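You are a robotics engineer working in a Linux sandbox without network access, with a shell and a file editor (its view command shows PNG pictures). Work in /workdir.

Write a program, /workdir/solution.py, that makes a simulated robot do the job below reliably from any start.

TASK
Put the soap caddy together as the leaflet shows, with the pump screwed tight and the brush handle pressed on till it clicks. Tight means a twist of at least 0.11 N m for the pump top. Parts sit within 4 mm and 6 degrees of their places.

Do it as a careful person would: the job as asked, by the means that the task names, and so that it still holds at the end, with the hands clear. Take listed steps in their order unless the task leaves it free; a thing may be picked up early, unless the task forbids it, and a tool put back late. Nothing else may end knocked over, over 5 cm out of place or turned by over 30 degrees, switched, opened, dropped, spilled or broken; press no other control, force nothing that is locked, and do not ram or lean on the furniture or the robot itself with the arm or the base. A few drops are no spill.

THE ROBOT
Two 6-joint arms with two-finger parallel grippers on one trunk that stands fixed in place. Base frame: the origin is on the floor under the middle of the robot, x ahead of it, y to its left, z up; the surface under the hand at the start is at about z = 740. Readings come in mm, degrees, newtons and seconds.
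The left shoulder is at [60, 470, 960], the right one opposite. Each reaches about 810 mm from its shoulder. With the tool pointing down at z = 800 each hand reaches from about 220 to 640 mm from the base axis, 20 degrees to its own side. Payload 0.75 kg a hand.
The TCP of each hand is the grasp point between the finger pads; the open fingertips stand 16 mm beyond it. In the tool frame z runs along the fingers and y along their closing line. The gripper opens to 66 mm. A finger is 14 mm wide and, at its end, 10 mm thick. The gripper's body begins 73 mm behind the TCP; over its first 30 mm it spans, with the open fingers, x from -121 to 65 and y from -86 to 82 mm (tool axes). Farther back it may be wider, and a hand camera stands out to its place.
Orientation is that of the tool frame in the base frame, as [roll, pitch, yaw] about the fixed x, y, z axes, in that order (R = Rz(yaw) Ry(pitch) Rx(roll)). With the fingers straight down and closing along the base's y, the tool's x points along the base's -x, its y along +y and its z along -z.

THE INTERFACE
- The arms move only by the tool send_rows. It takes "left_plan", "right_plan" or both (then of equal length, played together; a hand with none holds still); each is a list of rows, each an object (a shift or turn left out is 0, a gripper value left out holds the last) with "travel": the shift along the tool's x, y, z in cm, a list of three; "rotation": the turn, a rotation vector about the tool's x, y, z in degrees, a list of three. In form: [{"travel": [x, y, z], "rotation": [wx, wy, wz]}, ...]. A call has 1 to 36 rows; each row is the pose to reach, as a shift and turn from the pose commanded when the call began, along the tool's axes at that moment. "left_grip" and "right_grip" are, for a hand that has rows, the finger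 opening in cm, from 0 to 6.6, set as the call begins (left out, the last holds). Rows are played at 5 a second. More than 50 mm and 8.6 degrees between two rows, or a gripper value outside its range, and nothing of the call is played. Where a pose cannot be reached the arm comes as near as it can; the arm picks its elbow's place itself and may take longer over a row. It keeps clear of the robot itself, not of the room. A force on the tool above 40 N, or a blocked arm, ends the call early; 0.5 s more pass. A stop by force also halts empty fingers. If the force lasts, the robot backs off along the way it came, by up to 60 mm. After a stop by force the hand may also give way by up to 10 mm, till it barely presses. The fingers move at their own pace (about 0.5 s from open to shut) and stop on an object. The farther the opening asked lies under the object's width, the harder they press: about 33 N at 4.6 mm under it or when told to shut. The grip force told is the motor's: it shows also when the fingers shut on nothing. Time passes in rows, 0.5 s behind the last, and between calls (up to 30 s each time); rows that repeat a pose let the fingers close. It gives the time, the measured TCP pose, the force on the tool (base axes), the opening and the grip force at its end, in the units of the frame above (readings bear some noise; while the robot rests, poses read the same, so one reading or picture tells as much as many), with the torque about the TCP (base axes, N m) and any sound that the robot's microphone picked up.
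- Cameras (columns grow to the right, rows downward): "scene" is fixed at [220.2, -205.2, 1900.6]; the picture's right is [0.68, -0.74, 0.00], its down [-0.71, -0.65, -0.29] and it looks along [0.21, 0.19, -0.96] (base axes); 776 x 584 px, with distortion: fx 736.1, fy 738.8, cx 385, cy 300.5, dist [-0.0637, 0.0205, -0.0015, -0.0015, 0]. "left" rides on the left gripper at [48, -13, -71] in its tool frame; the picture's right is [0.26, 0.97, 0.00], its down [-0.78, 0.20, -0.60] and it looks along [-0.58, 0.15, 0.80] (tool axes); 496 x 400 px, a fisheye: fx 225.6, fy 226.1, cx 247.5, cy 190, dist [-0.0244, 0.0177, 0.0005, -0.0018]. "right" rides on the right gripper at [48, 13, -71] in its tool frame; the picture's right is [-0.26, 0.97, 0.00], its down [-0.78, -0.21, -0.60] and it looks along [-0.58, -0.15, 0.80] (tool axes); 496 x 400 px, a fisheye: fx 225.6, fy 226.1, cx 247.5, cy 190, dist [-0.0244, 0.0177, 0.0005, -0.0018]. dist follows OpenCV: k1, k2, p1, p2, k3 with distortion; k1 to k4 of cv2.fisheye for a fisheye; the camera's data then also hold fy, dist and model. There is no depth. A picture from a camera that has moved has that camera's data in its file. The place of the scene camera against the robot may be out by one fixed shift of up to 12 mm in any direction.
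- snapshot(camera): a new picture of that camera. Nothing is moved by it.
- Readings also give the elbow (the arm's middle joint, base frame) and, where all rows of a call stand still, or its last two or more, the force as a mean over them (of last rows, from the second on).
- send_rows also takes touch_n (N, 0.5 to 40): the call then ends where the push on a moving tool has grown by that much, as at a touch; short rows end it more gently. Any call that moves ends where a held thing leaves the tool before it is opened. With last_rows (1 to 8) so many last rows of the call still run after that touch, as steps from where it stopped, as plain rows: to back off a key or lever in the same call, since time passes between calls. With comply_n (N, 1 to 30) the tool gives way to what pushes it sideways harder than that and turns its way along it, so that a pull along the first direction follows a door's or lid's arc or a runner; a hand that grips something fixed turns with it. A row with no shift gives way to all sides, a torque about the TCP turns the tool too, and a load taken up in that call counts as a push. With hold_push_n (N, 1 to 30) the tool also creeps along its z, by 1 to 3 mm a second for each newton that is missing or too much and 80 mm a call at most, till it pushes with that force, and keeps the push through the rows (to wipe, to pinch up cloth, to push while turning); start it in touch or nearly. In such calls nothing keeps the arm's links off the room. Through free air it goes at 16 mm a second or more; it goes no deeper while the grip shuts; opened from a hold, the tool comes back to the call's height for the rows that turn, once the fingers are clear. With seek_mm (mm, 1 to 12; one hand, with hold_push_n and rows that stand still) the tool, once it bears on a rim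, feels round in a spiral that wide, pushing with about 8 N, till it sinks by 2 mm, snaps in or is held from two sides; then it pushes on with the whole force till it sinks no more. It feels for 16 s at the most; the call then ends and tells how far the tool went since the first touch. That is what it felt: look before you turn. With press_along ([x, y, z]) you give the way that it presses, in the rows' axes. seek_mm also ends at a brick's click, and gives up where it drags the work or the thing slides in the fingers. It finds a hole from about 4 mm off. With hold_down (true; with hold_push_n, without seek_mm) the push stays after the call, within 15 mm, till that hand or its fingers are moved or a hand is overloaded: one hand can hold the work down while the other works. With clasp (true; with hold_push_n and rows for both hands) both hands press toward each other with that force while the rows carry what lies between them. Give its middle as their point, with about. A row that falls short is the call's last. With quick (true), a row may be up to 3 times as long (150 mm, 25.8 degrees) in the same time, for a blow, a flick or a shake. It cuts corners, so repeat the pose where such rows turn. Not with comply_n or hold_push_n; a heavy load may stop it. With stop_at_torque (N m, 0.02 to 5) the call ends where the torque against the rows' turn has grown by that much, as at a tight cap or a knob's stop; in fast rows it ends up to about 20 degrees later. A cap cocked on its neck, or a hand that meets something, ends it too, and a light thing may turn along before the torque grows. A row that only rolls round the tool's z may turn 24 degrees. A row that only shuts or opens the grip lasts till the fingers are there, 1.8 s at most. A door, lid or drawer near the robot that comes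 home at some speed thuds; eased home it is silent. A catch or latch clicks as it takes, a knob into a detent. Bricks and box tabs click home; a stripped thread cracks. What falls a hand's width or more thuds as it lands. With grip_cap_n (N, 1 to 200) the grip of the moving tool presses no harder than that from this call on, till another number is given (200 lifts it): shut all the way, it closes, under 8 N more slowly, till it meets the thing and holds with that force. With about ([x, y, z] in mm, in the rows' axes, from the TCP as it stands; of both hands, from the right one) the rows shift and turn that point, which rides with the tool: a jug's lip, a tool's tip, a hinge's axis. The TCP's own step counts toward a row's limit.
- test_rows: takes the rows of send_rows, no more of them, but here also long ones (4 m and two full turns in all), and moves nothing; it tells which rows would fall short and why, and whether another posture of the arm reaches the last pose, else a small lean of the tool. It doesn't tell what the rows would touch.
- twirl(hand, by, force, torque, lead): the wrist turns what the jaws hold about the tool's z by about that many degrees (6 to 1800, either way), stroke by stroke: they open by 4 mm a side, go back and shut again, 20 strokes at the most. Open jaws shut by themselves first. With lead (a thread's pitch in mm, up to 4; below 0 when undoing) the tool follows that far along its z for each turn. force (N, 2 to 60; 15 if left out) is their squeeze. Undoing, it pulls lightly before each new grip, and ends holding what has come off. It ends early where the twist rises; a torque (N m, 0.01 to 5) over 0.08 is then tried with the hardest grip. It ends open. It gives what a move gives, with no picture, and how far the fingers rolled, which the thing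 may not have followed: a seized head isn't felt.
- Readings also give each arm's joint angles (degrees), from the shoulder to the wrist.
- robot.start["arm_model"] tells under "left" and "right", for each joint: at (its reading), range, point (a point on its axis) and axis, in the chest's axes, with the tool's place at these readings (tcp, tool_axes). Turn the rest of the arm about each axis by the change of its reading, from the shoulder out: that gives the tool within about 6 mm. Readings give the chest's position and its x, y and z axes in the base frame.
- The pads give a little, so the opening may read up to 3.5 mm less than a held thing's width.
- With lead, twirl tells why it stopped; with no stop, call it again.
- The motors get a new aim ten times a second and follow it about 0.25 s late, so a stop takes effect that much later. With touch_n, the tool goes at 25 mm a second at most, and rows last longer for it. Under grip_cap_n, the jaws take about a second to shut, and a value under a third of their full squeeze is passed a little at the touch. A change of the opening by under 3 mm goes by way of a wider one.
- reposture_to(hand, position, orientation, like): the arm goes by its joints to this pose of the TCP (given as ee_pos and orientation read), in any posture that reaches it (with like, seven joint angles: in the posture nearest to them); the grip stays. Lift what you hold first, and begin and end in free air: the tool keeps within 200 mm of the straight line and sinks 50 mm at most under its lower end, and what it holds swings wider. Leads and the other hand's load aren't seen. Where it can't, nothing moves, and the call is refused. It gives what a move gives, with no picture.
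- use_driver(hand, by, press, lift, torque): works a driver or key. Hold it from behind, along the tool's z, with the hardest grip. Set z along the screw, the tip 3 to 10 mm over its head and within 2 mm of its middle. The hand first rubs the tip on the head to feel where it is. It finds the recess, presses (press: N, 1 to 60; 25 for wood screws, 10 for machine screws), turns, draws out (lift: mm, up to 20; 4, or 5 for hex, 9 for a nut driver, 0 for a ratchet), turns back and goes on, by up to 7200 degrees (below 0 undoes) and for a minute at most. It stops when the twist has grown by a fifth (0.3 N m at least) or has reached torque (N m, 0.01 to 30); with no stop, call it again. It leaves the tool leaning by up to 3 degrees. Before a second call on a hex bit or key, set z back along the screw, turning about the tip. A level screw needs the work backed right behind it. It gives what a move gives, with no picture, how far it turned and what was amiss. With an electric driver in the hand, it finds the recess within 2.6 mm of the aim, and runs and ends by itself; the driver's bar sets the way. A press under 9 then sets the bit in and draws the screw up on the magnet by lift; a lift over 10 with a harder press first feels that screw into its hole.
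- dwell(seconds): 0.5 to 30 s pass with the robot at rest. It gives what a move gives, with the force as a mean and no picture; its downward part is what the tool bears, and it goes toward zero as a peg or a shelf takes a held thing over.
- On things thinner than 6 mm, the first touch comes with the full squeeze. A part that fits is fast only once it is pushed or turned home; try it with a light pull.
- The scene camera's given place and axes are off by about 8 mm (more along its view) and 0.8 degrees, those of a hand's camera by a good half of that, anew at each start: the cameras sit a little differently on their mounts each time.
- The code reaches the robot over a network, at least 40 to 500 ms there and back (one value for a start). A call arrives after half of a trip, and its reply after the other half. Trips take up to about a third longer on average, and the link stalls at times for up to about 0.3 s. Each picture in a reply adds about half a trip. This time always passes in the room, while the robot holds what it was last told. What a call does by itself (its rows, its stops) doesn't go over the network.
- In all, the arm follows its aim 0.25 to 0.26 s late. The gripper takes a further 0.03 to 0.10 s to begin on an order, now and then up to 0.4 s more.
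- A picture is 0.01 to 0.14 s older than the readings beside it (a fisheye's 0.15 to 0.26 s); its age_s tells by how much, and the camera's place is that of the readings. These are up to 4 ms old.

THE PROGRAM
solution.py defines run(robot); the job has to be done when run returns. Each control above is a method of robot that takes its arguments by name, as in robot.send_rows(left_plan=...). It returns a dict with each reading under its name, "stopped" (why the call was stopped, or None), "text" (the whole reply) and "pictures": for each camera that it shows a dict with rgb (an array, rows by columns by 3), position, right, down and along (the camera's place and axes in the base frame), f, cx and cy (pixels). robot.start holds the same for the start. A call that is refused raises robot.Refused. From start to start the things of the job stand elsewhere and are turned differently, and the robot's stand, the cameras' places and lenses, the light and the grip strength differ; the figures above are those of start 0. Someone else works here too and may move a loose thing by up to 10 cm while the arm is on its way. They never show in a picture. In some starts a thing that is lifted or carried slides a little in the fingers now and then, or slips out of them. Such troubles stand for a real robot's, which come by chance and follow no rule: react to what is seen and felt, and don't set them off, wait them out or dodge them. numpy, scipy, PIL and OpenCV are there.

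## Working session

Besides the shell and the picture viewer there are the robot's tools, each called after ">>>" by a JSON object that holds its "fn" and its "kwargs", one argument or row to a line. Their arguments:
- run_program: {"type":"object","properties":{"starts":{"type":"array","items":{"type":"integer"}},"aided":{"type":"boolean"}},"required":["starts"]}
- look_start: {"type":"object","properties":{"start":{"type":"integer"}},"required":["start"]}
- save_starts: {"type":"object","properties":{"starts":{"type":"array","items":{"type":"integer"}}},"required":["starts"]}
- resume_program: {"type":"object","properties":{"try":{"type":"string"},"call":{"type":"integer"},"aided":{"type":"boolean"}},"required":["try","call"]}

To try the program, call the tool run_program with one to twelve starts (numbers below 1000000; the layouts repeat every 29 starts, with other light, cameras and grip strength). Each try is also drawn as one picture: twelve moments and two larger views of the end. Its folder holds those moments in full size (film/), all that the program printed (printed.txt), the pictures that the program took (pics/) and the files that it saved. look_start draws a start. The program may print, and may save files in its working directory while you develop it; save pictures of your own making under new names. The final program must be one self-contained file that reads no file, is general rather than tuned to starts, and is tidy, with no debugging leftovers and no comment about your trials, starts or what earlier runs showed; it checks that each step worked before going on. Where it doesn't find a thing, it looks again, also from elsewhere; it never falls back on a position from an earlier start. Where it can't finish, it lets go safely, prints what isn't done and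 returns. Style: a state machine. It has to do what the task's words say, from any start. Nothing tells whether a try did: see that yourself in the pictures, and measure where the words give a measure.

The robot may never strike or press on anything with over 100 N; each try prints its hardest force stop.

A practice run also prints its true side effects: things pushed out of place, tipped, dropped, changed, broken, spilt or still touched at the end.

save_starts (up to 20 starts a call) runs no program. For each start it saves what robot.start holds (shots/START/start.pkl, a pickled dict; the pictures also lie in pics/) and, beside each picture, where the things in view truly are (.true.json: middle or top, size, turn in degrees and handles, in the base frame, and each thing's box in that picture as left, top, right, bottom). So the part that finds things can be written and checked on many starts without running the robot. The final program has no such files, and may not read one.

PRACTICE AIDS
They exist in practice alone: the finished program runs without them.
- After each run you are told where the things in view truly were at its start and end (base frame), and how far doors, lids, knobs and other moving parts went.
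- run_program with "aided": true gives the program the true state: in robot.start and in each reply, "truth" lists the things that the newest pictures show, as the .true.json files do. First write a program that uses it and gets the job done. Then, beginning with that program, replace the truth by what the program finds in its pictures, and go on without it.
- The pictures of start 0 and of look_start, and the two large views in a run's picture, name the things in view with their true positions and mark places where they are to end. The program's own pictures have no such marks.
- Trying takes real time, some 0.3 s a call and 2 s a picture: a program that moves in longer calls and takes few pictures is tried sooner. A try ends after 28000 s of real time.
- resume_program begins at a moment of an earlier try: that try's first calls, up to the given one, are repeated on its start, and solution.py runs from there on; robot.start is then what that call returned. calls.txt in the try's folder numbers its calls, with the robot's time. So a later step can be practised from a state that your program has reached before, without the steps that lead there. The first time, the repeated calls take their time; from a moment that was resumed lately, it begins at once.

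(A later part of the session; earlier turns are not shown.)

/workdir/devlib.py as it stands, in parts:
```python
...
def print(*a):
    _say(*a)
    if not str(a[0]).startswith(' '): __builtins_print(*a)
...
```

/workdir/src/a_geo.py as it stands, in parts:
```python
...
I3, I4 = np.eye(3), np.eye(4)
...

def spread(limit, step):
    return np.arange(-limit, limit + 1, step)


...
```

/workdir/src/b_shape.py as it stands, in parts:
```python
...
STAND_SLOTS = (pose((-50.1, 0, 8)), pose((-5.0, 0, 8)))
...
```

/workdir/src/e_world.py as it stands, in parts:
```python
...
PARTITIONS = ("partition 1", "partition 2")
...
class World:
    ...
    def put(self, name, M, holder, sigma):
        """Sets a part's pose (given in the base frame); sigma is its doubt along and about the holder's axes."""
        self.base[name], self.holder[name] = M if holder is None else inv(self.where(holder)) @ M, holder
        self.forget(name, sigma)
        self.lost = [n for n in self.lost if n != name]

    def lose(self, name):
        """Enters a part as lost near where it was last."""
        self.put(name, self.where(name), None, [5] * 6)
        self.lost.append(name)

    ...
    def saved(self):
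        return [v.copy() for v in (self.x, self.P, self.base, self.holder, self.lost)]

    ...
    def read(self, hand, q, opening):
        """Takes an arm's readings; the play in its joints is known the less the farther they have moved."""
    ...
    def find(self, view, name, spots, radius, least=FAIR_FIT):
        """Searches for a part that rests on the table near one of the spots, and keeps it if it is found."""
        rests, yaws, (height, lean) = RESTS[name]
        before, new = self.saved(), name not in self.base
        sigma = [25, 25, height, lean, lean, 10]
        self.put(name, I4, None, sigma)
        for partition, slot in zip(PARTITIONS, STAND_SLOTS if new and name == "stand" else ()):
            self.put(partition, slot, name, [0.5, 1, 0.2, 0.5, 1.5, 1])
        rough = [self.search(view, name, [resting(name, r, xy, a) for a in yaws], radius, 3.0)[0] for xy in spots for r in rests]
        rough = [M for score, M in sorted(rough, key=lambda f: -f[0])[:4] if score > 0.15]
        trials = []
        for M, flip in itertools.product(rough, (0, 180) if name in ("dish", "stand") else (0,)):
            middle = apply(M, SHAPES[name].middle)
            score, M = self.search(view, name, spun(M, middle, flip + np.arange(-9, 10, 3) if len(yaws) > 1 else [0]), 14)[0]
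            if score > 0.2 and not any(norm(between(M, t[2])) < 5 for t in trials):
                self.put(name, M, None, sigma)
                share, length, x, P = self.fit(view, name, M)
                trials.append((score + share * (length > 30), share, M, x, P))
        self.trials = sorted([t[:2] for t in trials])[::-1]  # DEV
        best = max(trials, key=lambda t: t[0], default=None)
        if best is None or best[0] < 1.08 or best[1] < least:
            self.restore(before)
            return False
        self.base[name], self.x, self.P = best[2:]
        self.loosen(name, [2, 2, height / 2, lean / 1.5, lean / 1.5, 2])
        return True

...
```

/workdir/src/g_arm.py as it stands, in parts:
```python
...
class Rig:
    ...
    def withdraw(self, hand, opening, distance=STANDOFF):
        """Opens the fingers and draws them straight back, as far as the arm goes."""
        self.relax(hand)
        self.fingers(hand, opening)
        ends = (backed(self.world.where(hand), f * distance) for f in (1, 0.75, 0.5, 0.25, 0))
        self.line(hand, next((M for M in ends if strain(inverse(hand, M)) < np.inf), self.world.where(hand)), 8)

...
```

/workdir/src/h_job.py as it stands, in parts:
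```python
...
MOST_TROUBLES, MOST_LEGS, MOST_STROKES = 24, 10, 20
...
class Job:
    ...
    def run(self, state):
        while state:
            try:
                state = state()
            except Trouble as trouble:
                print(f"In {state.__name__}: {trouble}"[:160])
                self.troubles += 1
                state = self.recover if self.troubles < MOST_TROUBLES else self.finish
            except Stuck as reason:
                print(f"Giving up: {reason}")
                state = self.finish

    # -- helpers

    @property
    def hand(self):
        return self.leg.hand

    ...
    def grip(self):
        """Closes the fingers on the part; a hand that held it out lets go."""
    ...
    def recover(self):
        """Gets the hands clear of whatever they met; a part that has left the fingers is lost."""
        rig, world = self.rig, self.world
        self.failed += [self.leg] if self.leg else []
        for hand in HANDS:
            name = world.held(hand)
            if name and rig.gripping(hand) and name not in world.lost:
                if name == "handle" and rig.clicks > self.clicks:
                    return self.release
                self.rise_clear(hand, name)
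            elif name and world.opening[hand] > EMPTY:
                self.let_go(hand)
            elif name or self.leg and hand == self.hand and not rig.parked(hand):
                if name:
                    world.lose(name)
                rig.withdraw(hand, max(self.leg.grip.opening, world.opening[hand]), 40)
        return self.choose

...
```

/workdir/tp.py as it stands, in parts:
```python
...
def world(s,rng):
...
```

```bash
cd /workdir; ls runs | tail -12; for d in runs/030*; do echo $d; tail -12 $d/printed.txt; done; cat tp.py; nproc; free -g; df -h . | tail -1
```

```text
024_start8
025_start8
026_start8
027_start8
028_start12
028_start3
028_start7
028_start9
029_start0
030_start22
030_start3
030_start7
runs/030_start22
In press: the rail doesn't go home
In press: the rail doesn't go home
In press: the rail doesn't go home
In press: the rail doesn't go home
In press: the rail doesn't go home
In press: the rail doesn't go home
In press: the rail doesn't go home
In press: the rail doesn't go home
In press: the rail doesn't go home
Giving up: no way is left to move the rail
Not done: rail.
calls 716 real 2712 {'send_rows': 1805, 'snapshot': 320} 13:18:33
runs/030_start3
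In carry: the right arm stopped: stopped in row 15 (right hand): the held thing left the tool; the commanded pose is now the measured one
In press: the partition 1 doesn't go home
Giving up: no way is left to move the partition 1
Not done: partition 1, partition 2, bottle, pump, head, handle, rail.
calls 149 real 618 {'send_rows': 366, 'snapshot': 77} 12:43:39
runs/030_start7
The head has moved.
In grip: the fingers missed the head
In grip: the fingers missed the head
In grip: the fingers missed the head
In grip: the fingers missed the head
In grip: the fingers missed the head
The head has moved.
In grip: the fingers missed the head
In grip: the fingers missed the head
Giving up: no way is left to move the head
Not done: head, handle, rail.
calls 613 real 2318 {'send_rows': 1544, 'snapshot': 297} 13:11:58
from dv import *
LEAF={0:(703,81),1:(615,170),2:(696,145),3:(685,103),4:(645,-128),5:(710,92),6:(743,102),7:(701,55),8:(645,70),9:(666,63),10:(709,-39),11:(687,8),12:(731,44),13:(692,-81),14:(707,-65),15:(629,-57),16:(656,3),17:(679,-13),18:(705,50),19:(684,7),20:(739,141),21:(757,-138),22:(653,82),23:(657,2),24:(641,161),25:(608,95),26:(661,94),27:(705,-2),28:(716,36)}
def world(s,rng):
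    d=start(s); w=World(d['pictures']['scene'])
    for h in HANDS: w.read(h,PARK[h],66)
    T=things(s)+(things(s+29) if s<11 else []); P=[t for t in T if NAME[t['name']]=='partition']
    w.put('leaflet',pose((*LEAF[s],740),rot_z(-90)),None,[1]*6)
    for t in T:
        n=NAME[t['name']]
        if n=='partition': continue
        M=resting(n,RESTS[n][0][rng.integers(len(RESTS[n][0]))],np.array(t['centre'][:2]),t['yaw'] if n!='pump' else rng.uniform(0,360))
        if n=='pump' and t['centre'][2]>762: M[2,3]+=8
        w.put(n,M,None,[1]*6)
    if 'stand' not in w.base:
        c=np.mean([t['centre'] for t in P],0)[:2]; R=rot_z(P[0]['yaw']); w.put('stand',pose((*(c+27.5*R[:2,0]),740),R),None,[1]*6)
    for i,sl in enumerate(STAND_SLOTS): w.put(f'partition {i+1}',w.where('stand')@sl,'stand',[1]*6)
    return w
def desc(p,w,n):
    if p is None: return 'NONE'
    M=w.where(n)@p.grip.tool
    return ('H' if p.then else 'D' if p.grip.width==0 else 'T' if p.place.holder is None else '')+f'{p.hand[0]}{p.cost:.1f}/{angle_of(M[:3,2],-UP):.0f}'
def setup(s):
    rng=np.random.default_rng(s); w=world(s,rng); pl=Planner(w)
    c=np.vstack([apply(M,sh.corners)[:,:2] for sh,M in w.parts(['leaflet'])]); pl.area=np.array([c.min(0),c.max(0)]); return rng,w,pl
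if __name__=='__main__':
  for s in map(int,sys.argv[1:]):
    rng,w,pl=setup(s); o=[]; t=time.time()
    miss=[n for n in SHAPES if n not in w.base]
    if w.where('pump')[2,3]>770: keep=w.where('pump'); del w.base['pump']
    for n,place in PLACES.items():
        if n not in w.base:
            if n=='pump': w.put(n,resting(n,RESTS[n][0][0],keep[:2,3],rng.uniform(0,360)),None,[1]*6)
            else: o.append(n+' ?'); continue
        if place.holder not in w.base: continue
        p=Moves(pl,n,[]).best(3); o.append(f'{n[:4]} {desc(p,w,n)}')
        if p and not p.then and p.place.holder is None: w.put(n,p.place.seat,None,[1]*6); o[-1]+=' '+desc(Moves(pl,n,[]).best(5),w,n)
        w.put(n,pl.goal(place),place.holder,[1]*6)
    print(s,' | '.join(o),f'{time.time()-t:.0f}s',miss or '',flush=True)
2
               total        used        free      shared  buff/cache   available
Mem:               3           0           3           0           0           3
Swap:              0           0           0
/dev/vda        252G   14G   68G  17% /
```

```bash
cd /workdir; python - <<'E'
import re
def sub(f,a,b,n=1):
    s=open(f).read(); assert s.count(a)>=1,(f,a); open(f,'w').write(s.replace(a,b) if n==0 else s.replace(a,b,n))
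sub('src/e_world.py','''        self.lost = [n for n in self.lost if n != name]

''','''        self.lost = [n for n in self.lost if n != name]
        for partition, slot in zip(PARTITIONS, STAND_SLOTS):
            if name == "stand" and partition not in self.base:
                self.put(partition, M @ slot, name, [0.5, 1, 0.2, 0.5, 1.5, 1])

''')
sub('src/e_world.py','''        before, new = self.saved(), name not in self.base
        sigma = [25, 25, height, lean, lean, 10]
        self.put(name, I4, None, sigma)
        for partition, slot in zip(PARTITIONS, STAND_SLOTS if new and name == "stand" else ()):
            self.put(partition, slot, name, [0.5, 1, 0.2, 0.5, 1.5, 1])
''','''        before, sigma = self.saved(), [25, 25, height, lean, lean, 10]
        self.put(name, I4, None, sigma)
''')
sub('src/h_job.py','''            except Trouble as trouble:
                print(f"In {state.__name__}: {trouble}"[:160])
                self.troubles += 1
                state = self.recover if self.troubles < MOST_TROUBLES else self.finish
            except Stuck as reason:
                print(f"Giving up: {reason}")
                state = self.finish
''','''            except Stuck as reason:
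                print(f"Giving up: {reason}")
                state = self.finish
            except Exception as trouble:
                print(f"In {state.__name__}: {trouble}"[:160])
                print("  " + __import__("traceback").format_exc()) if not isinstance(trouble, Trouble) else None  # DEV
                self.troubles += 1
                state = self.recover if self.troubles < MOST_TROUBLES else None if state == self.finish else self.finish
''')
sub('src/h_job.py','''                rig.withdraw(hand, max(self.leg.grip.opening, world.opening[hand]), 40)''','''                rig.withdraw(hand, max(self.leg.grip.opening if self.leg else 0, world.opening[hand]), 40)''')
sub('src/a_geo.py','def spread(limit, step):','def both_ways(limit, step):')
for f in ('e_world','f_plan'):
    s=open(f'src/{f}.py').read(); s=re.sub(r'\bspread\((\d+|reach), ',r'both_ways(\1, ',s); open(f'src/{f}.py','w').write(s)
E
grep -n 'spread(' src/*.py; ./mk.sh devlib.py; export OMP_NUM_THREADS=1 OPENBLAS_NUM_THREADS=1; python tp.py 6 11; cat dv.py | head -40
```

```text
6 grid Dl12.8/30 l1.8/16 | fram l0.7/8 | part r4.1/42 | part r1.4/30 | bott l1.2/30 | pump l1.8/28 | head r3.2/5 | hand r5.2/50 | rail l4.4/8 41s 
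11 grid Dl12.0/30 l1.1/0 | fram l0.6/0 | part r4.1/42 | part r0.7/20 | bott r1.0/30 | pump Tl10.6/49 l1.2/18 | head r2.2/0 | hand r0.9/0 | rail l4.5/8 67s 
import sys,pickle,json,time
sys.path.insert(0,'/workdir/src')
from b_shape import *
np.set_printoptions(precision=2,suppress=True,linewidth=200)
NAME={'bamboo grid':'grid','brush handle':'handle','brush head':'head','caddy frame':'frame','cloth rail':'rail','drip dish':'dish','parts stand':'stand','pump top':'pump','soap bottle':'bottle','bamboo partition':'partition'}
def campose(p): return pose(p['position'],Rotation.from_matrix(np.array([p['right'],p['down'],p['along']]).T).as_matrix())
def things(s):
    seen={}
    for c in ['scene','left','right']:
        for t in json.load(open(f'/workdir/shots/{s}/pics/000_{c}.true.json'))['things']:
            if t['name'] in NAME and 'size' in t: seen[(t['name'],tuple(t['centre']))]=t
    return list(seen.values())
def start(s): return pickle.load(open(f'/workdir/shots/{s}/start.pkl','rb'))
from h_job import *
def read_q(r,h):
    q=np.array(r[h+'_joint angles'])[[0,1,3,4,5,6]]*JOINT_SIGN[h]
    p=inverse(h,pose(r[h+'_ee_pos'],Rotation.from_euler('xyz',r[h+'_orientation'],degrees=True).as_matrix()),q)
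    return p if p is not None and np.abs(p-q).max()<.5 else q
def feed(w,r):
    for h in HANDS: w.read(h,read_q(r,h),r[h+'_gripper_width'])
def overlay(w,view,names,f=2,crop=None):
    im=cv2.resize(view.cam['rgb'][...,::-1],None,fx=f,fy=f,interpolation=cv2.INTER_CUBIC)
    for n in names:
        e=w.edges(view,n,w.x,3)
        if not e.count: continue
        ok=e.support(np.zeros(6),.6).max(-1)>.25
        for u,m,k in zip((e.uv+.5)*f-.5,e.normal,ok):
            t=np.array([m[1],-m[0]])*1.5; cv2.line(im,tuple(np.round((u-t)*16).astype(int)),tuple(np.round((u+t)*16).astype(int)),(255,255,0) if k else (255,0,255),1,cv2.LINE_AA,4)
    if crop is not None: im=im[int(crop[1]*f):int(crop[3]*f),int(crop[0]*f):int(crop[2]*f)]
    return im
def tile(ims,nc,out='v/a.png'):
    H=max(i.shape[0] for i in ims); W=max(i.shape[1] for i in ims)
    ims=[cv2.copyMakeBorder(i,0,H-i.shape[0],0,W-i.shape[1],cv2.BORDER_CONSTANT) for i in ims]
    while len(ims)%nc: ims.append(ims[0]*0)
    cv2.imwrite('/workdir/'+out,np.vstack([np.hstack(ims[i:i+nc]) for i in range(0,len(ims),nc)]))
def load(run): return pickle.load(open(f'/workdir/runs/{run}/log.pkl','rb'))
Plan=Leg
def rp(r,h): return pose(r[h+'_ee_pos'],Rotation.from_euler('xyz',r[h+'_orientation'],degrees=True).as_matrix())
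SPOTS=[np.array([x,y]) for x in(330,510,690) for y in(-340,-170,0,170,340)]
def truth_err(w,truth):
```

>>> {"fn": "run_program", "kwargs": {
  "starts": [35,40,30,48,34,42,3,22],
  "aided": true
}}

```text
start 35: the program ran to its end; ended at 920 s after 309 calls; force stops 0; side effects: none; picture: runs/031_start35/film.png
truly, at the start (base frame, mm): drip dish middle [412.0, 93.0, 758.0], turned -90.0 degrees; bamboo grid middle [605.0, 95.0, 744.0], turned 30.0 degrees; caddy frame middle [623.0, 305.0, 770.0], turned -77.0 degrees; bamboo partition middle [566.0, -76.0, 785.0], turned -125.0 degrees; bamboo partition middle [541.0, -113.0, 785.0], turned -125.0 degrees; soap bottle middle [400.0, -112.0, 795.0], turned -79.0 degrees; brush head middle [370.0, -204.0, 761.0], turned -166.0 degrees; cloth rail middle [438.0, 329.0, 747.0], turned -94.0 degrees; pump top middle [534.0, 90.0, 763.0], turned -80.0 degrees; brush handle middle [739.0, -182.0, 767.0], turned 34.0 degrees; parts stand middle [538.0, -117.0, 781.0], turned -125.0 degrees; check valve middle [400.0, 467.0, 754.0], turned -90.0 degrees; hose nozzle middle [505.0, 490.0, 762.0], turned -90.0 degrees; teal mailer left inner wall middle [413.0, -356.0, 741.0], turned to 0.0 degrees (shut 90.0, open 0.0); check valve middle [400.0, 515.0, 754.0], turned -90.0 degrees; teal mailer left wall top middle [413.0, -390.0, 741.0], turned to 0.0 degrees (shut 90.0, open 0.0)
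truly, at the end (base frame, mm): drip dish middle [412.0, 93.0, 758.0], turned -90.0 degrees; bamboo grid middle [397.0, 94.0, 754.0], turned 90.0 degrees; caddy frame middle [410.0, 76.0, 802.0], turned -99.0 degrees; bamboo partition middle [580.0, -197.0, 777.0], turned -35.0 degrees; bamboo partition middle [541.0, -112.0, 785.0], turned -125.0 degrees; soap bottle middle [400.0, -112.0, 795.0], turned -79.0 degrees; brush head middle [370.0, -204.0, 761.0], turned -166.0 degrees; cloth rail middle [438.0, 329.0, 747.0], turned -94.0 degrees; pump top middle [393.0, 345.0, 756.0], turned 116.0 degrees; brush handle middle [739.0, -182.0, 767.0], turned 34.0 degrees; teal mailer left front ear middle [324.0, -434.0, 741.0], turned to -0.0 degrees (shut 90.0, open 0.0); check valve middle [400.0, 467.0, 754.0], turned -90.0 degrees; check valve middle [400.0, 515.0, 754.0], turned -90.0 degrees; teal mailer front wall middle [323.0, -550.0, 741.0], turned to 0.0 degrees (shut 90.0, open 0.0); teal mailer left outer wall middle [413.0, -425.0, 741.0], turned to -0.0 degrees (shut 90.0, open 0.0); teal mailer left wall top middle [413.0, -390.0, 741.0], turned to 0.0 degrees (shut 90.0, open 0.0)
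truly, parts that move: teal mailer left inner wall turns from 90 (shut) to 0 (open) degrees: 0 at the start, 0 to 0 on the way, 0 at the end; teal mailer left wall top turns from 90 (shut) to 0 (open) degrees: 0 at the start, 0 to 0 on the way, 0 at the end; teal mailer left front ear turns from 90 (shut) to 0 (open) degrees: -0 at the start, -0 to -0 on the way, -0 at the end; teal mailer front wall turns from 90 (shut) to 0 (open) degrees: 0 at the start, 0 to 0 on the way, 0 at the end; teal mailer left outer wall turns from 90 (shut) to 0 (open) degrees: -0 at the start, -0 to -0 on the way, -0 at the end; teal mailer left back ear turns from 90 (shut) to 0 (open) degrees: 0 at the start, 0 to 0 on the way, 0 at the end; teal mailer left lid wing turns from 90 (shut) to 0 (open) degrees: 0 at the start, 0 to 0 on the way, 0 at the end
In press: the partition 1 doesn't go home
In drag: the left arm doesn't reach
In drag: the left arm doesn't reach
In insert: the left arm has no clear way
In insert: the right arm has no clear way
Giving up: no way is left to move the partition 1
Not done: partition 1, partition 2, bottle, pump, head, handle, rail.
calls 309 real 1584 {'send_rows': 809, 'snapshot': 190} 13:58:20

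start 40: the program ran to its end; ended at 1276 s after 459 calls; force stops 0; side effects: none; picture: runs/031_start40/film.png
truly, at the start (base frame, mm): drip dish middle [362.0, 56.0, 758.0], turned -94.0 degrees; bamboo grid middle [519.0, 64.0, 744.0], turned 59.0 degrees; caddy frame middle [577.0, 292.0, 770.0], turned -93.0 degrees; bamboo partition middle [606.0, -126.0, 785.0], turned -101.0 degrees; bamboo partition middle [598.0, -170.0, 785.0], turned -101.0 degrees; soap bottle middle [492.0, -102.0, 795.0], turned -36.0 degrees; brush head middle [440.0, -232.0, 761.0], turned 113.0 degrees; cloth rail middle [382.0, 298.0, 747.0], turned -100.0 degrees; pump top middle [615.0, 22.0, 756.0], turned -136.0 degrees; brush handle middle [360.0, -147.0, 767.0], turned -153.0 degrees; teal mailer left inner wall middle [363.0, -406.0, 741.0], turned to 0.0 degrees (shut 90.0, open 0.0); parts stand middle [597.0, -175.0, 781.0], turned -101.0 degrees; teal mailer left wall top middle [363.0, -440.0, 741.0], turned to 0.0 degrees (shut 90.0, open 0.0); teal mailer left outer wall middle [363.0, -475.0, 741.0], turned to -0.0 degrees (shut 90.0, open 0.0); teal mailer left front ear middle [274.0, -484.0, 741.0], turned to -0.0 degrees (shut 90.0, open 0.0)
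truly, at the end (base frame, mm): drip dish middle [362.0, 56.0, 758.0], turned -94.0 degrees; bamboo grid middle [348.0, 57.0, 754.0], turned 86.0 degrees; caddy frame middle [349.0, 57.0, 788.0], turned -94.0 degrees; bamboo partition middle [352.0, 98.0, 795.0], turned -94.0 degrees; bamboo partition middle [347.0, 16.0, 795.0], turned -94.0 degrees; soap bottle middle [355.0, 125.0, 813.0], turned 149.0 degrees; brush head middle [346.0, -11.0, 779.0], turned 168.0 degrees; cloth rail middle [399.0, 54.0, 822.0], turned -94.0 degrees; pump top middle [345.0, 126.0, 847.0], turned -94.0 degrees; brush handle middle [346.0, -11.0, 818.0], turned -128.0 degrees; check valve middle [350.0, 465.0, 754.0], turned -90.0 degrees; check valve middle [350.0, 417.0, 754.0], turned -90.0 degrees; teal mailer left front ear middle [274.0, -484.0, 741.0], turned to -0.0 degrees (shut 90.0, open 0.0); teal mailer left outer wall middle [363.0, -475.0, 741.0], turned to -0.0 degrees (shut 90.0, open 0.0); compression nut middle [360.0, 535.0, 751.0], turned -90.0 degrees; teal mailer left wall top middle [363.0, -440.0, 741.0], turned to 0.0 degrees (shut 90.0, open 0.0)
truly, parts that move: teal mailer left inner wall turns from 90 (shut) to 0 (open) degrees: 0 at the start, 0 to 0 on the way, 0 at the end; teal mailer left wall top turns from 90 (shut) to 0 (open) degrees: 0 at the start, 0 to 0 on the way, 0 at the end; teal mailer left outer wall turns from 90 (shut) to 0 (open) degrees: -0 at the start, -0 to -0 on the way, -0 at the end; teal mailer left front ear turns from 90 (shut) to 0 (open) degrees: -0 at the start, -0 to -0 on the way, -0 at the end; teal mailer front wall turns from 90 (shut) to 0 (open) degrees: 0 at the start, 0 to 0 on the way, 0 at the end; teal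 mailer left lid wing turns from 90 (shut) to 0 (open) degrees: 0 at the start, 0 to 0 on the way, 0 at the end; teal mailer left back ear turns from 90 (shut) to 0 (open) degrees: 0 at the start, 0 to 0 on the way, 0 at the end
The soap caddy is together.
calls 459 real 2132 {'send_rows': 1227, 'snapshot': 255} 14:07:27

start 30: the program ran to its end; ended at 1271 s after 477 calls; force stops 0; side effects: none; picture: runs/031_start30/film.png
truly, at the start (base frame, mm): drip dish middle [321.0, 90.0, 758.0], turned -85.0 degrees; bamboo grid middle [456.0, -7.0, 744.0], turned -95.0 degrees; caddy frame middle [529.0, 343.0, 770.0], turned -76.0 degrees; bamboo partition middle [562.0, -26.0, 785.0], turned -93.0 degrees; bamboo partition middle [559.0, -71.0, 785.0], turned -93.0 degrees; soap bottle middle [285.0, -160.0, 795.0], turned 145.0 degrees; brush head middle [608.0, -194.0, 761.0], turned -63.0 degrees; cloth rail middle [357.0, 317.0, 747.0], turned -97.0 degrees; pump top middle [435.0, 24.0, 764.0], turned 151.0 degrees; brush handle middle [443.0, -214.0, 767.0], turned -131.0 degrees; teal mailer right outer wall middle [313.0, -675.0, 741.0], turned to -0.0 degrees (shut 90.0, open 0.0); teal mailer right wall top middle [313.0, -710.0, 741.0], turned to 0.0 degrees (shut 90.0, open 0.0); teal mailer right back ear middle [402.0, -666.0, 741.0], turned to 0.0 degrees (shut 90.0, open 0.0); teal mailer right inner wall middle [313.0, -744.0, 741.0], turned to 0.0 degrees (shut 90.0, open 0.0); teal mailer right front ear middle [224.0, -666.0, 741.0], turned to -0.0 degrees (shut 90.0, open 0.0); teal mailer middle [313.0, -550.0, 741.0], turned -90.0 degrees
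truly, at the end (base frame, mm): drip dish middle [321.0, 90.0, 758.0], turned -85.0 degrees; bamboo grid middle [307.0, 88.0, 754.0], turned 95.0 degrees; caddy frame middle [306.0, 89.0, 788.0], turned -85.0 degrees; bamboo partition middle [310.0, 48.0, 795.0], turned -85.0 degrees; bamboo partition middle [303.0, 130.0, 795.0], turned -85.0 degrees; soap bottle middle [300.0, 159.0, 813.0], turned 172.0 degrees; brush head middle [310.0, 16.0, 779.0], turned 36.0 degrees; cloth rail middle [357.0, 93.0, 822.0], turned 95.0 degrees; pump top middle [289.0, 158.0, 847.0], turned -83.0 degrees; brush handle middle [310.0, 16.0, 818.0], turned -93.0 degrees; check valve middle [300.0, 467.0, 754.0], turned -90.0 degrees; check valve middle [300.0, 515.0, 754.0], turned -90.0 degrees; teal mailer left outer wall middle [313.0, -425.0, 741.0], turned to -0.0 degrees (shut 90.0, open 0.0); hose nozzle middle [405.0, 490.0, 762.0], turned -90.0 degrees; teal mailer middle [313.0, -550.0, 741.0], turned -90.0 degrees; teal mailer left front ear middle [224.0, -434.0, 741.0], turned to -0.0 degrees (shut 90.0, open 0.0)
truly, parts that move: teal mailer right outer wall turns from 90 (shut) to 0 (open) degrees: -0 at the start, -0 to -0 on the way, -0 at the end; teal mailer right wall top turns from 90 (shut) to 0 (open) degrees: 0 at the start, 0 to 0 on the way, 0 at the end; teal mailer right back ear turns from 90 (shut) to 0 (open) degrees: 0 at the start, 0 to 0 on the way, 0 at the end; teal mailer right inner wall turns from 90 (shut) to 0 (open) degrees: 0 at the start, 0 to 0 on the way, 0 at the end; teal mailer right front ear turns from 90 (shut) to 0 (open) degrees: -0 at the start, -0 to -0 on the way, -0 at the end; teal mailer left outer wall turns from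 90 (shut) to 0 (open) degrees: -0 at the start, -0 to -0 on the way, -0 at the end; teal mailer left wall top turns from 90 (shut) to 0 (open) degrees: 0 at the start, 0 to 0 on the way, 0 at the end; teal mailer left front ear turns from 90 (shut) to 0 (open) degrees: -0 at the start, -0 to -0 on the way, -0 at the end
Giving up: no way is left to move the head
Not done: head.
calls 477 real 2212 {'send_rows': 1269, 'snapshot': 241} 14:08:15

start 48: the program ran to its end; ended at 909 s after 258 calls; force stops 0; side effects: none; picture: runs/031_start48/film.png
truly, at the start (base frame, mm): drip dish middle [366.0, 96.0, 758.0], turned -91.0 degrees; bamboo grid middle [535.0, 144.0, 744.0], turned 89.0 degrees; caddy frame middle [627.0, 366.0, 770.0], turned 54.0 degrees; bamboo partition middle [618.0, -30.0, 785.0], turned -93.0 degrees; bamboo partition middle [616.0, -75.0, 785.0], turned -93.0 degrees; soap bottle middle [348.0, -77.0, 795.0], turned 21.0 degrees; brush head middle [406.0, -186.0, 761.0], turned -63.0 degrees; cloth rail middle [450.0, 352.0, 747.0], turned -88.0 degrees; pump top middle [520.0, 150.0, 764.0], turned 55.0 degrees; brush handle middle [515.0, -27.0, 767.0], turned 69.0 degrees; teal mailer right outer wall middle [363.0, -675.0, 741.0], turned to -0.0 degrees (shut 90.0, open 0.0); teal mailer right wall top middle [363.0, -710.0, 741.0], turned to 0.0 degrees (shut 90.0, open 0.0); teal mailer right inner wall middle [363.0, -744.0, 741.0], turned to 0.0 degrees (shut 90.0, open 0.0); teal mailer right front ear middle [274.0, -666.0, 741.0], turned to -0.0 degrees (shut 90.0, open 0.0); teal mailer right back ear middle [452.0, -666.0, 741.0], turned to 0.0 degrees (shut 90.0, open 0.0); teal mailer middle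 [363.0, -550.0, 741.0], turned -90.0 degrees
truly, at the end (base frame, mm): drip dish middle [366.0, 96.0, 758.0], turned -91.0 degrees; bamboo grid middle [499.0, 128.0, 744.0], turned 80.0 degrees; caddy frame middle [627.0, 366.0, 770.0], turned 54.0 degrees; bamboo partition middle [618.0, -30.0, 785.0], turned -93.0 degrees; bamboo partition middle [616.0, -75.0, 785.0], turned -93.0 degrees; soap bottle middle [348.0, -77.0, 795.0], turned 21.0 degrees; brush head middle [406.0, -186.0, 761.0], turned -63.0 degrees; cloth rail middle [450.0, 352.0, 747.0], turned -88.0 degrees; pump top middle [367.0, 368.0, 757.0], turned 127.0 degrees; brush handle middle [515.0, -27.0, 767.0], turned 69.0 degrees; check valve middle [350.0, 467.0, 754.0], turned -90.0 degrees; check valve middle [350.0, 515.0, 754.0], turned -90.0 degrees; teal mailer left front ear middle [274.0, -434.0, 741.0], turned to -0.0 degrees (shut 90.0, open 0.0); teal mailer left outer wall middle [363.0, -425.0, 741.0], turned to -0.0 degrees (shut 90.0, open 0.0); compression nut middle [360.0, 585.0, 751.0], turned -90.0 degrees; teal mailer left wall top middle [363.0, -390.0, 741.0], turned to 0.0 degrees (shut 90.0, open 0.0)
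truly, parts that move: teal mailer right outer wall turns from 90 (shut) to 0 (open) degrees: -0 at the start, -0 to -0 on the way, -0 at the end; teal mailer right wall top turns from 90 (shut) to 0 (open) degrees: 0 at the start, 0 to 0 on the way, 0 at the end; teal mailer right inner wall turns from 90 (shut) to 0 (open) degrees: 0 at the start, 0 to 0 on the way, 0 at the end; teal mailer right front ear turns from 90 (shut) to 0 (open) degrees: -0 at the start, -0 to -0 on the way, -0 at the end; teal mailer right back ear turns from 90 (shut) to 0 (open) degrees: 0 at the start, 0 to 0 on the way, 0 at the end; teal mailer left front ear turns from 90 (shut) to 0 (open) degrees: -0 at the start, -0 to -0 on the way, -0 at the end; teal mailer left outer wall turns from 90 (shut) to 0 (open) degrees: -0 at the start, -0 to -0 on the way, -0 at the end; teal mailer front wall turns from 90 (shut) to 0 (open) degrees: 0 at the start, 0 to 0 on the way, 0 at the end
solution.py:993: RuntimeWarning: invalid value encountered in sqrt
  wide = np.sqrt(np.percentile(np.einsum("ni,ij,nj->n", rates, cloud, rates), 80))
In calibrate: cannot convert float NaN to integer
solution.py:1000: RuntimeWarning: covariance is not symmetric positive-semidefinite.
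  moves = self.random.multivariate_normal(np.zeros(6), 1.3 * cloud, int(np.clip(150 * wide, 100, 1200)), method="eigh")
In insert: cannot convert float NaN to integer
In insert: cannot convert float NaN to integer
In insert: cannot convert float NaN to integer
In insert: cannot convert float NaN to integer
In insert: cannot convert float NaN to integer
In insert: cannot convert float NaN to integer
In insert: cannot convert float NaN to integer
In insert: cannot convert float NaN to integer
In insert: cannot convert float NaN to integer
Giving up: no way is left to move the grid
In finish: maximum recursion depth exceeded
In seek: cannot convert float NaN to integer
In seek: cannot convert float NaN to integer
In seek: cannot convert float NaN to integer
In seek: cannot convert float NaN to integer
In seek: cannot convert float NaN to integer
In seek: cannot convert float NaN to integer
In seek: cannot convert float NaN to integer
In seek: cannot convert float NaN to integer
In seek: cannot convert float NaN to integer
In seek: cannot convert float NaN to integer
In seek: cannot convert float NaN to integer
In seek: cannot convert float NaN to integer
In seek: cannot convert float NaN to integer
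Not done: grid, frame, partition 1, partition 2, bottle, pump, head, handle, rail.
calls 258 real 1548 {'send_rows': 733, 'snapshot': 146} 13:57:46

start 34: the program ran to its end; ended at 648 s after 226 calls; force stops 0; side effects: none; picture: runs/031_start34/film.png
truly, at the start (base frame, mm): drip dish middle [387.0, 31.0, 758.0], turned -96.0 degrees; bamboo grid middle [561.0, 19.0, 744.0], turned -104.0 degrees; caddy frame middle [581.0, 265.0, 770.0], turned -127.0 degrees; bamboo partition middle [610.0, -153.0, 785.0], turned -85.0 degrees; bamboo partition middle [615.0, -198.0, 785.0], turned -85.0 degrees; soap bottle middle [358.0, -165.0, 795.0], turned 84.0 degrees; brush head middle [343.0, -257.0, 761.0], turned 91.0 degrees; cloth rail middle [399.0, 277.0, 747.0], turned -95.0 degrees; pump top middle [716.0, -288.0, 756.0], turned 170.0 degrees; brush handle middle [485.0, -219.0, 767.0], turned 34.0 degrees; teal mailer left inner wall middle [363.0, -406.0, 741.0], turned to 0.0 degrees (shut 90.0, open 0.0); teal mailer left wall top middle [363.0, -440.0, 741.0], turned to 0.0 degrees (shut 90.0, open 0.0); teal mailer left outer wall middle [363.0, -475.0, 741.0], turned to -0.0 degrees (shut 90.0, open 0.0); teal mailer left back ear middle [452.0, -484.0, 741.0], turned to 0.0 degrees (shut 90.0, open 0.0); parts stand middle [615.0, -203.0, 781.0], turned -85.0 degrees; teal mailer left front ear middle [274.0, -484.0, 741.0], turned to -0.0 degrees (shut 90.0, open 0.0)
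truly, at the end (base frame, mm): drip dish middle [387.0, 31.0, 758.0], turned -96.0 degrees; bamboo grid middle [373.0, 32.0, 754.0], turned -96.0 degrees; caddy frame middle [373.0, 32.0, 788.0], turned 84.0 degrees; bamboo partition middle [376.0, 73.0, 795.0], turned -96.0 degrees; bamboo partition middle [369.0, -8.0, 795.0], turned -96.0 degrees; soap bottle middle [379.0, 104.0, 813.0], turned -59.0 degrees; brush head middle [343.0, -257.0, 761.0], turned 91.0 degrees; cloth rail middle [399.0, 277.0, 747.0], turned -95.0 degrees; pump top middle [716.0, -288.0, 756.0], turned 170.0 degrees; brush handle middle [485.0, -219.0, 767.0], turned 34.0 degrees; check valve middle [350.0, 465.0, 754.0], turned -90.0 degrees; check valve middle [350.0, 417.0, 754.0], turned -90.0 degrees; teal mailer left front ear middle [274.0, -484.0, 741.0], turned to -0.0 degrees (shut 90.0, open 0.0); compression nut middle [360.0, 535.0, 751.0], turned -90.0 degrees; teal mailer left outer wall middle [363.0, -475.0, 741.0], turned to -0.0 degrees (shut 90.0, open 0.0); teal mailer left wall top middle [363.0, -440.0, 741.0], turned to 0.0 degrees (shut 90.0, open 0.0)
truly, parts that move: teal mailer left inner wall turns from 90 (shut) to 0 (open) degrees: 0 at the start, 0 to 0 on the way, 0 at the end; teal mailer left wall top turns from 90 (shut) to 0 (open) degrees: 0 at the start, 0 to 0 on the way, 0 at the end; teal mailer left outer wall turns from 90 (shut) to 0 (open) degrees: -0 at the start, -0 to -0 on the way, -0 at the end; teal mailer left back ear turns from 90 (shut) to 0 (open) degrees: 0 at the start, 0 to 0 on the way, 0 at the end; teal mailer left front ear turns from 90 (shut) to 0 (open) degrees: -0 at the start, -0 to -0 on the way, -0 at the end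; teal mailer front wall turns from 90 (shut) to 0 (open) degrees: 0 at the start, 0 to 0 on the way, 0 at the end; teal mailer left lid wing turns from 90 (shut) to 0 (open) degrees: 0 at the start, 0 to 0 on the way, 0 at the end
Giving up: no way is left to move the pump
Not done: pump, head, handle, rail.
calls 226 real 1279 {'send_rows': 630, 'snapshot': 171} 13:52:42

start 42: the program ran to its end; ended at 1224 s after 484 calls; force stops 0; side effects: none; picture: runs/031_start42/film.png
truly, at the start (base frame, mm): drip dish middle [360.0, -88.0, 758.0], turned 76.0 degrees; bamboo grid middle [513.0, -71.0, 744.0], turned -102.0 degrees; caddy frame middle [579.0, 206.0, 770.0], turned -55.0 degrees; bamboo partition middle [595.0, -236.0, 785.0], turned -84.0 degrees; bamboo partition middle [599.0, -281.0, 785.0], turned -84.0 degrees; soap bottle middle [477.0, -257.0, 795.0], turned -167.0 degrees; brush head middle [429.0, -364.0, 761.0], turned 148.0 degrees; cloth rail middle [391.0, 185.0, 747.0], turned -86.0 degrees; pump top middle [596.0, -146.0, 756.0], turned 136.0 degrees; brush handle middle [300.0, -373.0, 767.0], turned -13.0 degrees; check valve middle [350.0, 317.0, 754.0], turned -90.0 degrees; hose nozzle middle [455.0, 340.0, 762.0], turned -90.0 degrees; check valve middle [350.0, 365.0, 754.0], turned -90.0 degrees; hose nozzle middle [455.0, 410.0, 762.0], turned -90.0 degrees
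truly, at the end (base frame, mm): drip dish middle [360.0, -88.0, 758.0], turned 76.0 degrees; bamboo grid middle [373.0, -91.0, 754.0], turned 76.0 degrees; caddy frame middle [373.0, -90.0, 788.0], turned -104.0 degrees; bamboo partition middle [383.0, -51.0, 795.0], turned -104.0 degrees; bamboo partition middle [364.0, -130.0, 795.0], turned -104.0 degrees; soap bottle middle [355.0, -160.0, 813.0], turned -137.0 degrees; brush head middle [391.0, -23.0, 779.0], turned -151.0 degrees; cloth rail middle [324.0, -79.0, 822.0], turned 76.0 degrees; pump top middle [365.0, -162.0, 847.0], turned 75.0 degrees; brush handle middle [391.0, -23.0, 818.0], turned 18.0 degrees; compression nut middle [360.0, 435.0, 751.0], turned -90.0 degrees; teal mailer left inner wall middle [363.0, -506.0, 741.0], turned to 0.0 degrees (shut 90.0, open 0.0); check valve middle [350.0, 365.0, 754.0], turned -90.0 degrees; teal mailer left wall top middle [363.0, -540.0, 741.0], turned to 0.0 degrees (shut 90.0, open 0.0); teal mailer left front ear middle [274.0, -584.0, 741.0], turned to -0.0 degrees (shut 90.0, open 0.0); teal mailer left outer wall middle [363.0, -575.0, 741.0], turned to -0.0 degrees (shut 90.0, open 0.0)
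truly, parts that move: teal mailer left inner wall turns from 90 (shut) to 0 (open) degrees: 0 at the start, 0 to 0 on the way, 0 at the end; teal mailer left wall top turns from 90 (shut) to 0 (open) degrees: 0 at the start, 0 to 0 on the way, 0 at the end; teal mailer left front ear turns from 90 (shut) to 0 (open) degrees: -0 at the start, -0 to -0 on the way, -0 at the end; teal mailer left outer wall turns from 90 (shut) to 0 (open) degrees: -0 at the start, -0 to -0 on the way, -0 at the end; teal mailer left back ear turns from 90 (shut) to 0 (open) degrees: 0 at the start, 0 to 0 on the way, 0 at the end; teal mailer left lid wing turns from 90 (shut) to 0 (open) degrees: 0 at the start, 0 to 0 on the way, 0 at the end
The soap caddy is together.
calls 484 real 2084 {'send_rows': 1187, 'snapshot': 234} 14:06:05

start 3: the program ran to its end; ended at 172 s after 57 calls; force stops 0; side effects: none; picture: runs/031_start3/film.png
truly, at the start (base frame, mm): drip dish middle [407.0, 53.0, 758.0], turned -92.0 degrees; bamboo grid middle [547.0, 68.0, 744.0], turned -94.0 degrees; caddy frame middle [547.0, 291.0, 770.0], turned 97.0 degrees; bamboo partition middle [628.0, -82.0, 785.0], turned -95.0 degrees; bamboo partition middle [624.0, -127.0, 785.0], turned -95.0 degrees; soap bottle middle [477.0, -118.0, 795.0], turned -9.0 degrees; brush head middle [391.0, -158.0, 761.0], turned -164.0 degrees; cloth rail middle [374.0, 305.0, 747.0], turned -85.0 degrees; pump top middle [662.0, -218.0, 756.0], turned 45.0 degrees; brush handle middle [514.0, -218.0, 767.0], turned -120.0 degrees; teal mailer left inner wall middle [363.0, -356.0, 741.0], turned to 0.0 degrees (shut 90.0, open 0.0); teal mailer left wall top middle [363.0, -390.0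, 741.0], turned to 0.0 degrees (shut 90.0, open 0.0); teal mailer left outer wall middle [363.0, -425.0, 741.0], turned to -0.0 degrees (shut 90.0, open 0.0); teal mailer left front ear middle [274.0, -434.0, 741.0], turned to -0.0 degrees (shut 90.0, open 0.0); teal mailer left back ear middle [452.0, -434.0, 741.0], turned to 0.0 degrees (shut 90.0, open 0.0); parts stand middle [624.0, -132.0, 781.0], turned -95.0 degrees
truly, at the end (base frame, mm): drip dish middle [407.0, 53.0, 758.0], turned -92.0 degrees; bamboo grid middle [550.0, 68.0, 744.0], turned -96.0 degrees; caddy frame middle [547.0, 291.0, 770.0], turned 97.0 degrees; bamboo partition middle [628.0, -82.0, 785.0], turned -95.0 degrees; bamboo partition middle [624.0, -127.0, 785.0], turned -95.0 degrees; soap bottle middle [477.0, -118.0, 795.0], turned -9.0 degrees; brush head middle [391.0, -158.0, 761.0], turned -164.0 degrees; cloth rail middle [374.0, 305.0, 747.0], turned -85.0 degrees; pump top middle [662.0, -218.0, 756.0], turned 45.0 degrees; brush handle middle [514.0, -218.0, 767.0], turned -120.0 degrees; leaflet middle [782.0, 103.0, 873.0], turned -91.0 degrees; teal mailer left front ear middle [274.0, -434.0, 741.0], turned to -0.0 degrees (shut 90.0, open 0.0); teal mailer left outer wall middle [363.0, -425.0, 741.0], turned to -0.0 degrees (shut 90.0, open 0.0); teal mailer front wall middle [273.0, -550.0, 741.0], turned to 0.0 degrees (shut 90.0, open 0.0); teal mailer left wall top middle [363.0, -390.0, 741.0], turned to 0.0 degrees (shut 90.0, open 0.0); teal mailer middle [363.0, -550.0, 741.0], turned -90.0 degrees
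truly, parts that move: teal mailer left inner wall turns from 90 (shut) to 0 (open) degrees: 0 at the start, 0 to 0 on the way, 0 at the end; teal mailer left wall top turns from 90 (shut) to 0 (open) degrees: 0 at the start, 0 to 0 on the way, 0 at the end; teal mailer left outer wall turns from 90 (shut) to 0 (open) degrees: -0 at the start, -0 to -0 on the way, -0 at the end; teal mailer left front ear turns from 90 (shut) to 0 (open) degrees: -0 at the start, -0 to -0 on the way, -0 at the end; teal mailer left back ear turns from 90 (shut) to 0 (open) degrees: 0 at the start, 0 to 0 on the way, 0 at the end; teal mailer front wall turns from 90 (shut) to 0 (open) degrees: 0 at the start, 0 to 0 on the way, 0 at the end
p:1703: error: (-215:Assertion failed) !_map1.empty() in function 'remap'

In recover: OpenCV(4.12.0) /io/opencv/modules/imgproc/src/imgwarp.cpp:1703: error: (-215:Assertion failed) !_map1.empty() in function 'remap'

In recover: OpenCV(4.12.0) /io/opencv/modules/imgproc/src/imgwarp.cpp:1703: error: (-215:Assertion failed) !_map1.empty() in function 'remap'

In recover: OpenCV(4.12.0) /io/opencv/modules/imgproc/src/imgwarp.cpp:1703: error: (-215:Assertion failed) !_map1.empty() in function 'remap'

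In recover: OpenCV(4.12.0) /io/opencv/modules/imgproc/src/imgwarp.cpp:1703: error: (-215:Assertion failed) !_map1.empty() in function 'remap'

In recover: OpenCV(4.12.0) /io/opencv/modules/imgproc/src/imgwarp.cpp:1703: error: (-215:Assertion failed) !_map1.empty() in function 'remap'

In recover: OpenCV(4.12.0) /io/opencv/modules/imgproc/src/imgwarp.cpp:1703: error: (-215:Assertion failed) !_map1.empty() in function 'remap'

In recover: OpenCV(4.12.0) /io/opencv/modules/imgproc/src/imgwarp.cpp:1703: error: (-215:Assertion failed) !_map1.empty() in function 'remap'

In recover: OpenCV(4.12.0) /io/opencv/modules/imgproc/src/imgwarp.cpp:1703: error: (-215:Assertion failed) !_map1.empty() in function 'remap'

In recover: OpenCV(4.12.0) /io/opencv/modules/imgproc/src/imgwarp.cpp:1703: error: (-215:Assertion failed) !_map1.empty() in function 'remap'

In recover: OpenCV(4.12.0) /io/opencv/modules/imgproc/src/imgwarp.cpp:1703: error: (-215:Assertion failed) !_map1.empty() in function 'remap'

In recover: OpenCV(4.12.0) /io/opencv/modules/imgproc/src/imgwarp.cpp:1703: error: (-215:Assertion failed) !_map1.empty() in function 'remap'

In recover: OpenCV(4.12.0) /io/opencv/modules/imgproc/src/imgwarp.cpp:1703: error: (-215:Assertion failed) !_map1.empty() in function 'remap'

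In recover: OpenCV(4.12.0) /io/opencv/modules/imgproc/src/imgwarp.cpp:1703: error: (-215:Assertion failed) !_map1.empty() in function 'remap'

In recover: OpenCV(4.12.0) /io/opencv/modules/imgproc/src/imgwarp.cpp:1703: error: (-215:Assertion failed) !_map1.empty() in function 'remap'

In recover: OpenCV(4.12.0) /io/opencv/modules/imgproc/src/imgwarp.cpp:1703: error: (-215:Assertion failed) !_map1.empty() in function 'remap'

In finish: the left arm stopped: stopped in row 1 (left hand): the held thing left the tool; the commanded pose is now the measured one
Not done: grid, frame, partition 1, partition 2, bottle, pump, head, handle, rail.
calls 57 real 423 {'send_rows': 83, 'snapshot': 75} 13:38:26

start 22: the program ran to its end; ended at 1364 s after 539 calls; force stops 0; side effects: none; picture: runs/031_start22/film.png
truly, at the start (base frame, mm): drip dish middle [309.0, -14.0, 758.0], turned -91.0 degrees; bamboo grid middle [490.0, 23.0, 744.0], turned -173.0 degrees; caddy frame middle [551.0, 211.0, 770.0], turned 86.0 degrees; bamboo partition middle [546.0, -160.0, 785.0], turned -68.0 degrees; bamboo partition middle [563.0, -202.0, 785.0], turned -68.0 degrees; soap bottle middle [341.0, -186.0, 795.0], turned -98.0 degrees; brush head middle [334.0, -298.0, 761.0], turned 45.0 degrees; cloth rail middle [373.0, 234.0, 747.0], turned -62.0 degrees; pump top middle [429.0, -32.0, 756.0], turned 46.0 degrees; brush handle middle [473.0, -186.0, 767.0], turned 100.0 degrees; parts stand middle [565.0, -207.0, 781.0], turned -68.0 degrees; teal mailer left inner wall middle [313.0, -456.0, 741.0], turned to 0.0 degrees (shut 90.0, open 0.0); check valve middle [300.0, 367.0, 754.0], turned -90.0 degrees; teal mailer left wall top middle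 [313.0, -490.0, 741.0], turned to 0.0 degrees (shut 90.0, open 0.0); teal mailer left outer wall middle [313.0, -525.0, 741.0], turned to -0.0 degrees (shut 90.0, open 0.0); hose nozzle middle [405.0, 390.0, 762.0], turned -90.0 degrees
truly, at the end (base frame, mm): drip dish middle [309.0, -13.0, 758.0], turned -91.0 degrees; bamboo grid middle [295.0, -13.0, 754.0], turned 89.0 degrees; caddy frame middle [294.0, -12.0, 788.0], turned 89.0 degrees; bamboo partition middle [294.0, -53.0, 795.0], turned -91.0 degrees; bamboo partition middle [295.0, 28.0, 795.0], turned -91.0 degrees; soap bottle middle [294.0, 59.0, 813.0], turned 79.0 degrees; brush head middle [294.0, -83.0, 779.0], turned 105.0 degrees; cloth rail middle [345.0, -14.0, 822.0], turned 89.0 degrees; pump top middle [284.0, 59.0, 847.0], turned -90.0 degrees; brush handle middle [294.0, -83.0, 818.0], turned 139.0 degrees; compression nut middle [310.0, 485.0, 751.0], turned -90.0 degrees; check valve middle [300.0, 415.0, 754.0], turned -90.0 degrees; teal mailer left inner wall middle [313.0, -456.0, 741.0], turned to 0.0 degrees (shut 90.0, open 0.0); teal mailer left wall top middle [313.0, -490.0, 741.0], turned to 0.0 degrees (shut 90.0, open 0.0); hose nozzle middle [405.0, 460.0, 762.0], turned -90.0 degrees; check valve middle [300.0, 367.0, 754.0], turned -90.0 degrees
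truly, parts that move: teal mailer left inner wall turns from 90 (shut) to 0 (open) degrees: 0 at the start, 0 to 0 on the way, 0 at the end; teal mailer left wall top turns from 90 (shut) to 0 (open) degrees: 0 at the start, 0 to 0 on the way, 0 at the end; teal mailer left outer wall turns from 90 (shut) to 0 (open) degrees: -0 at the start, -0 to -0 on the way, -0 at the end; teal mailer left front ear turns from 90 (shut) to 0 (open) degrees: -0 at the start, -0 to -0 on the way, -0 at the end; teal mailer left back ear turns from 90 (shut) to 0 (open) degrees: 0 at the start, 0 to 0 on the way, 0 at the end; teal mailer left lid wing turns from 90 (shut) to 0 (open) degrees: 0 at the start, 0 to 0 on the way, 0 at the end; teal mailer front wall turns from 90 (shut) to 0 (open) degrees: 0 at the start, 0 to 0 on the way, 0 at the end; teal mailer back wall turns from 90 (shut) to 0 (open) degrees: -0 at the start, -0 to -0 on the way, -0 at the end
In insert: the pump has slid in the fingers
The handle has moved.
The handle has moved.
In lift: the rail has left the fingers
In recover: the left arm stopped: stopped in row 1 (left hand): the held thing left the tool; the commanded pose is now the measured one
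The soap caddy is together.
calls 539 real 2376 {'send_rows': 1383, 'snapshot': 259} 14:11:35
```

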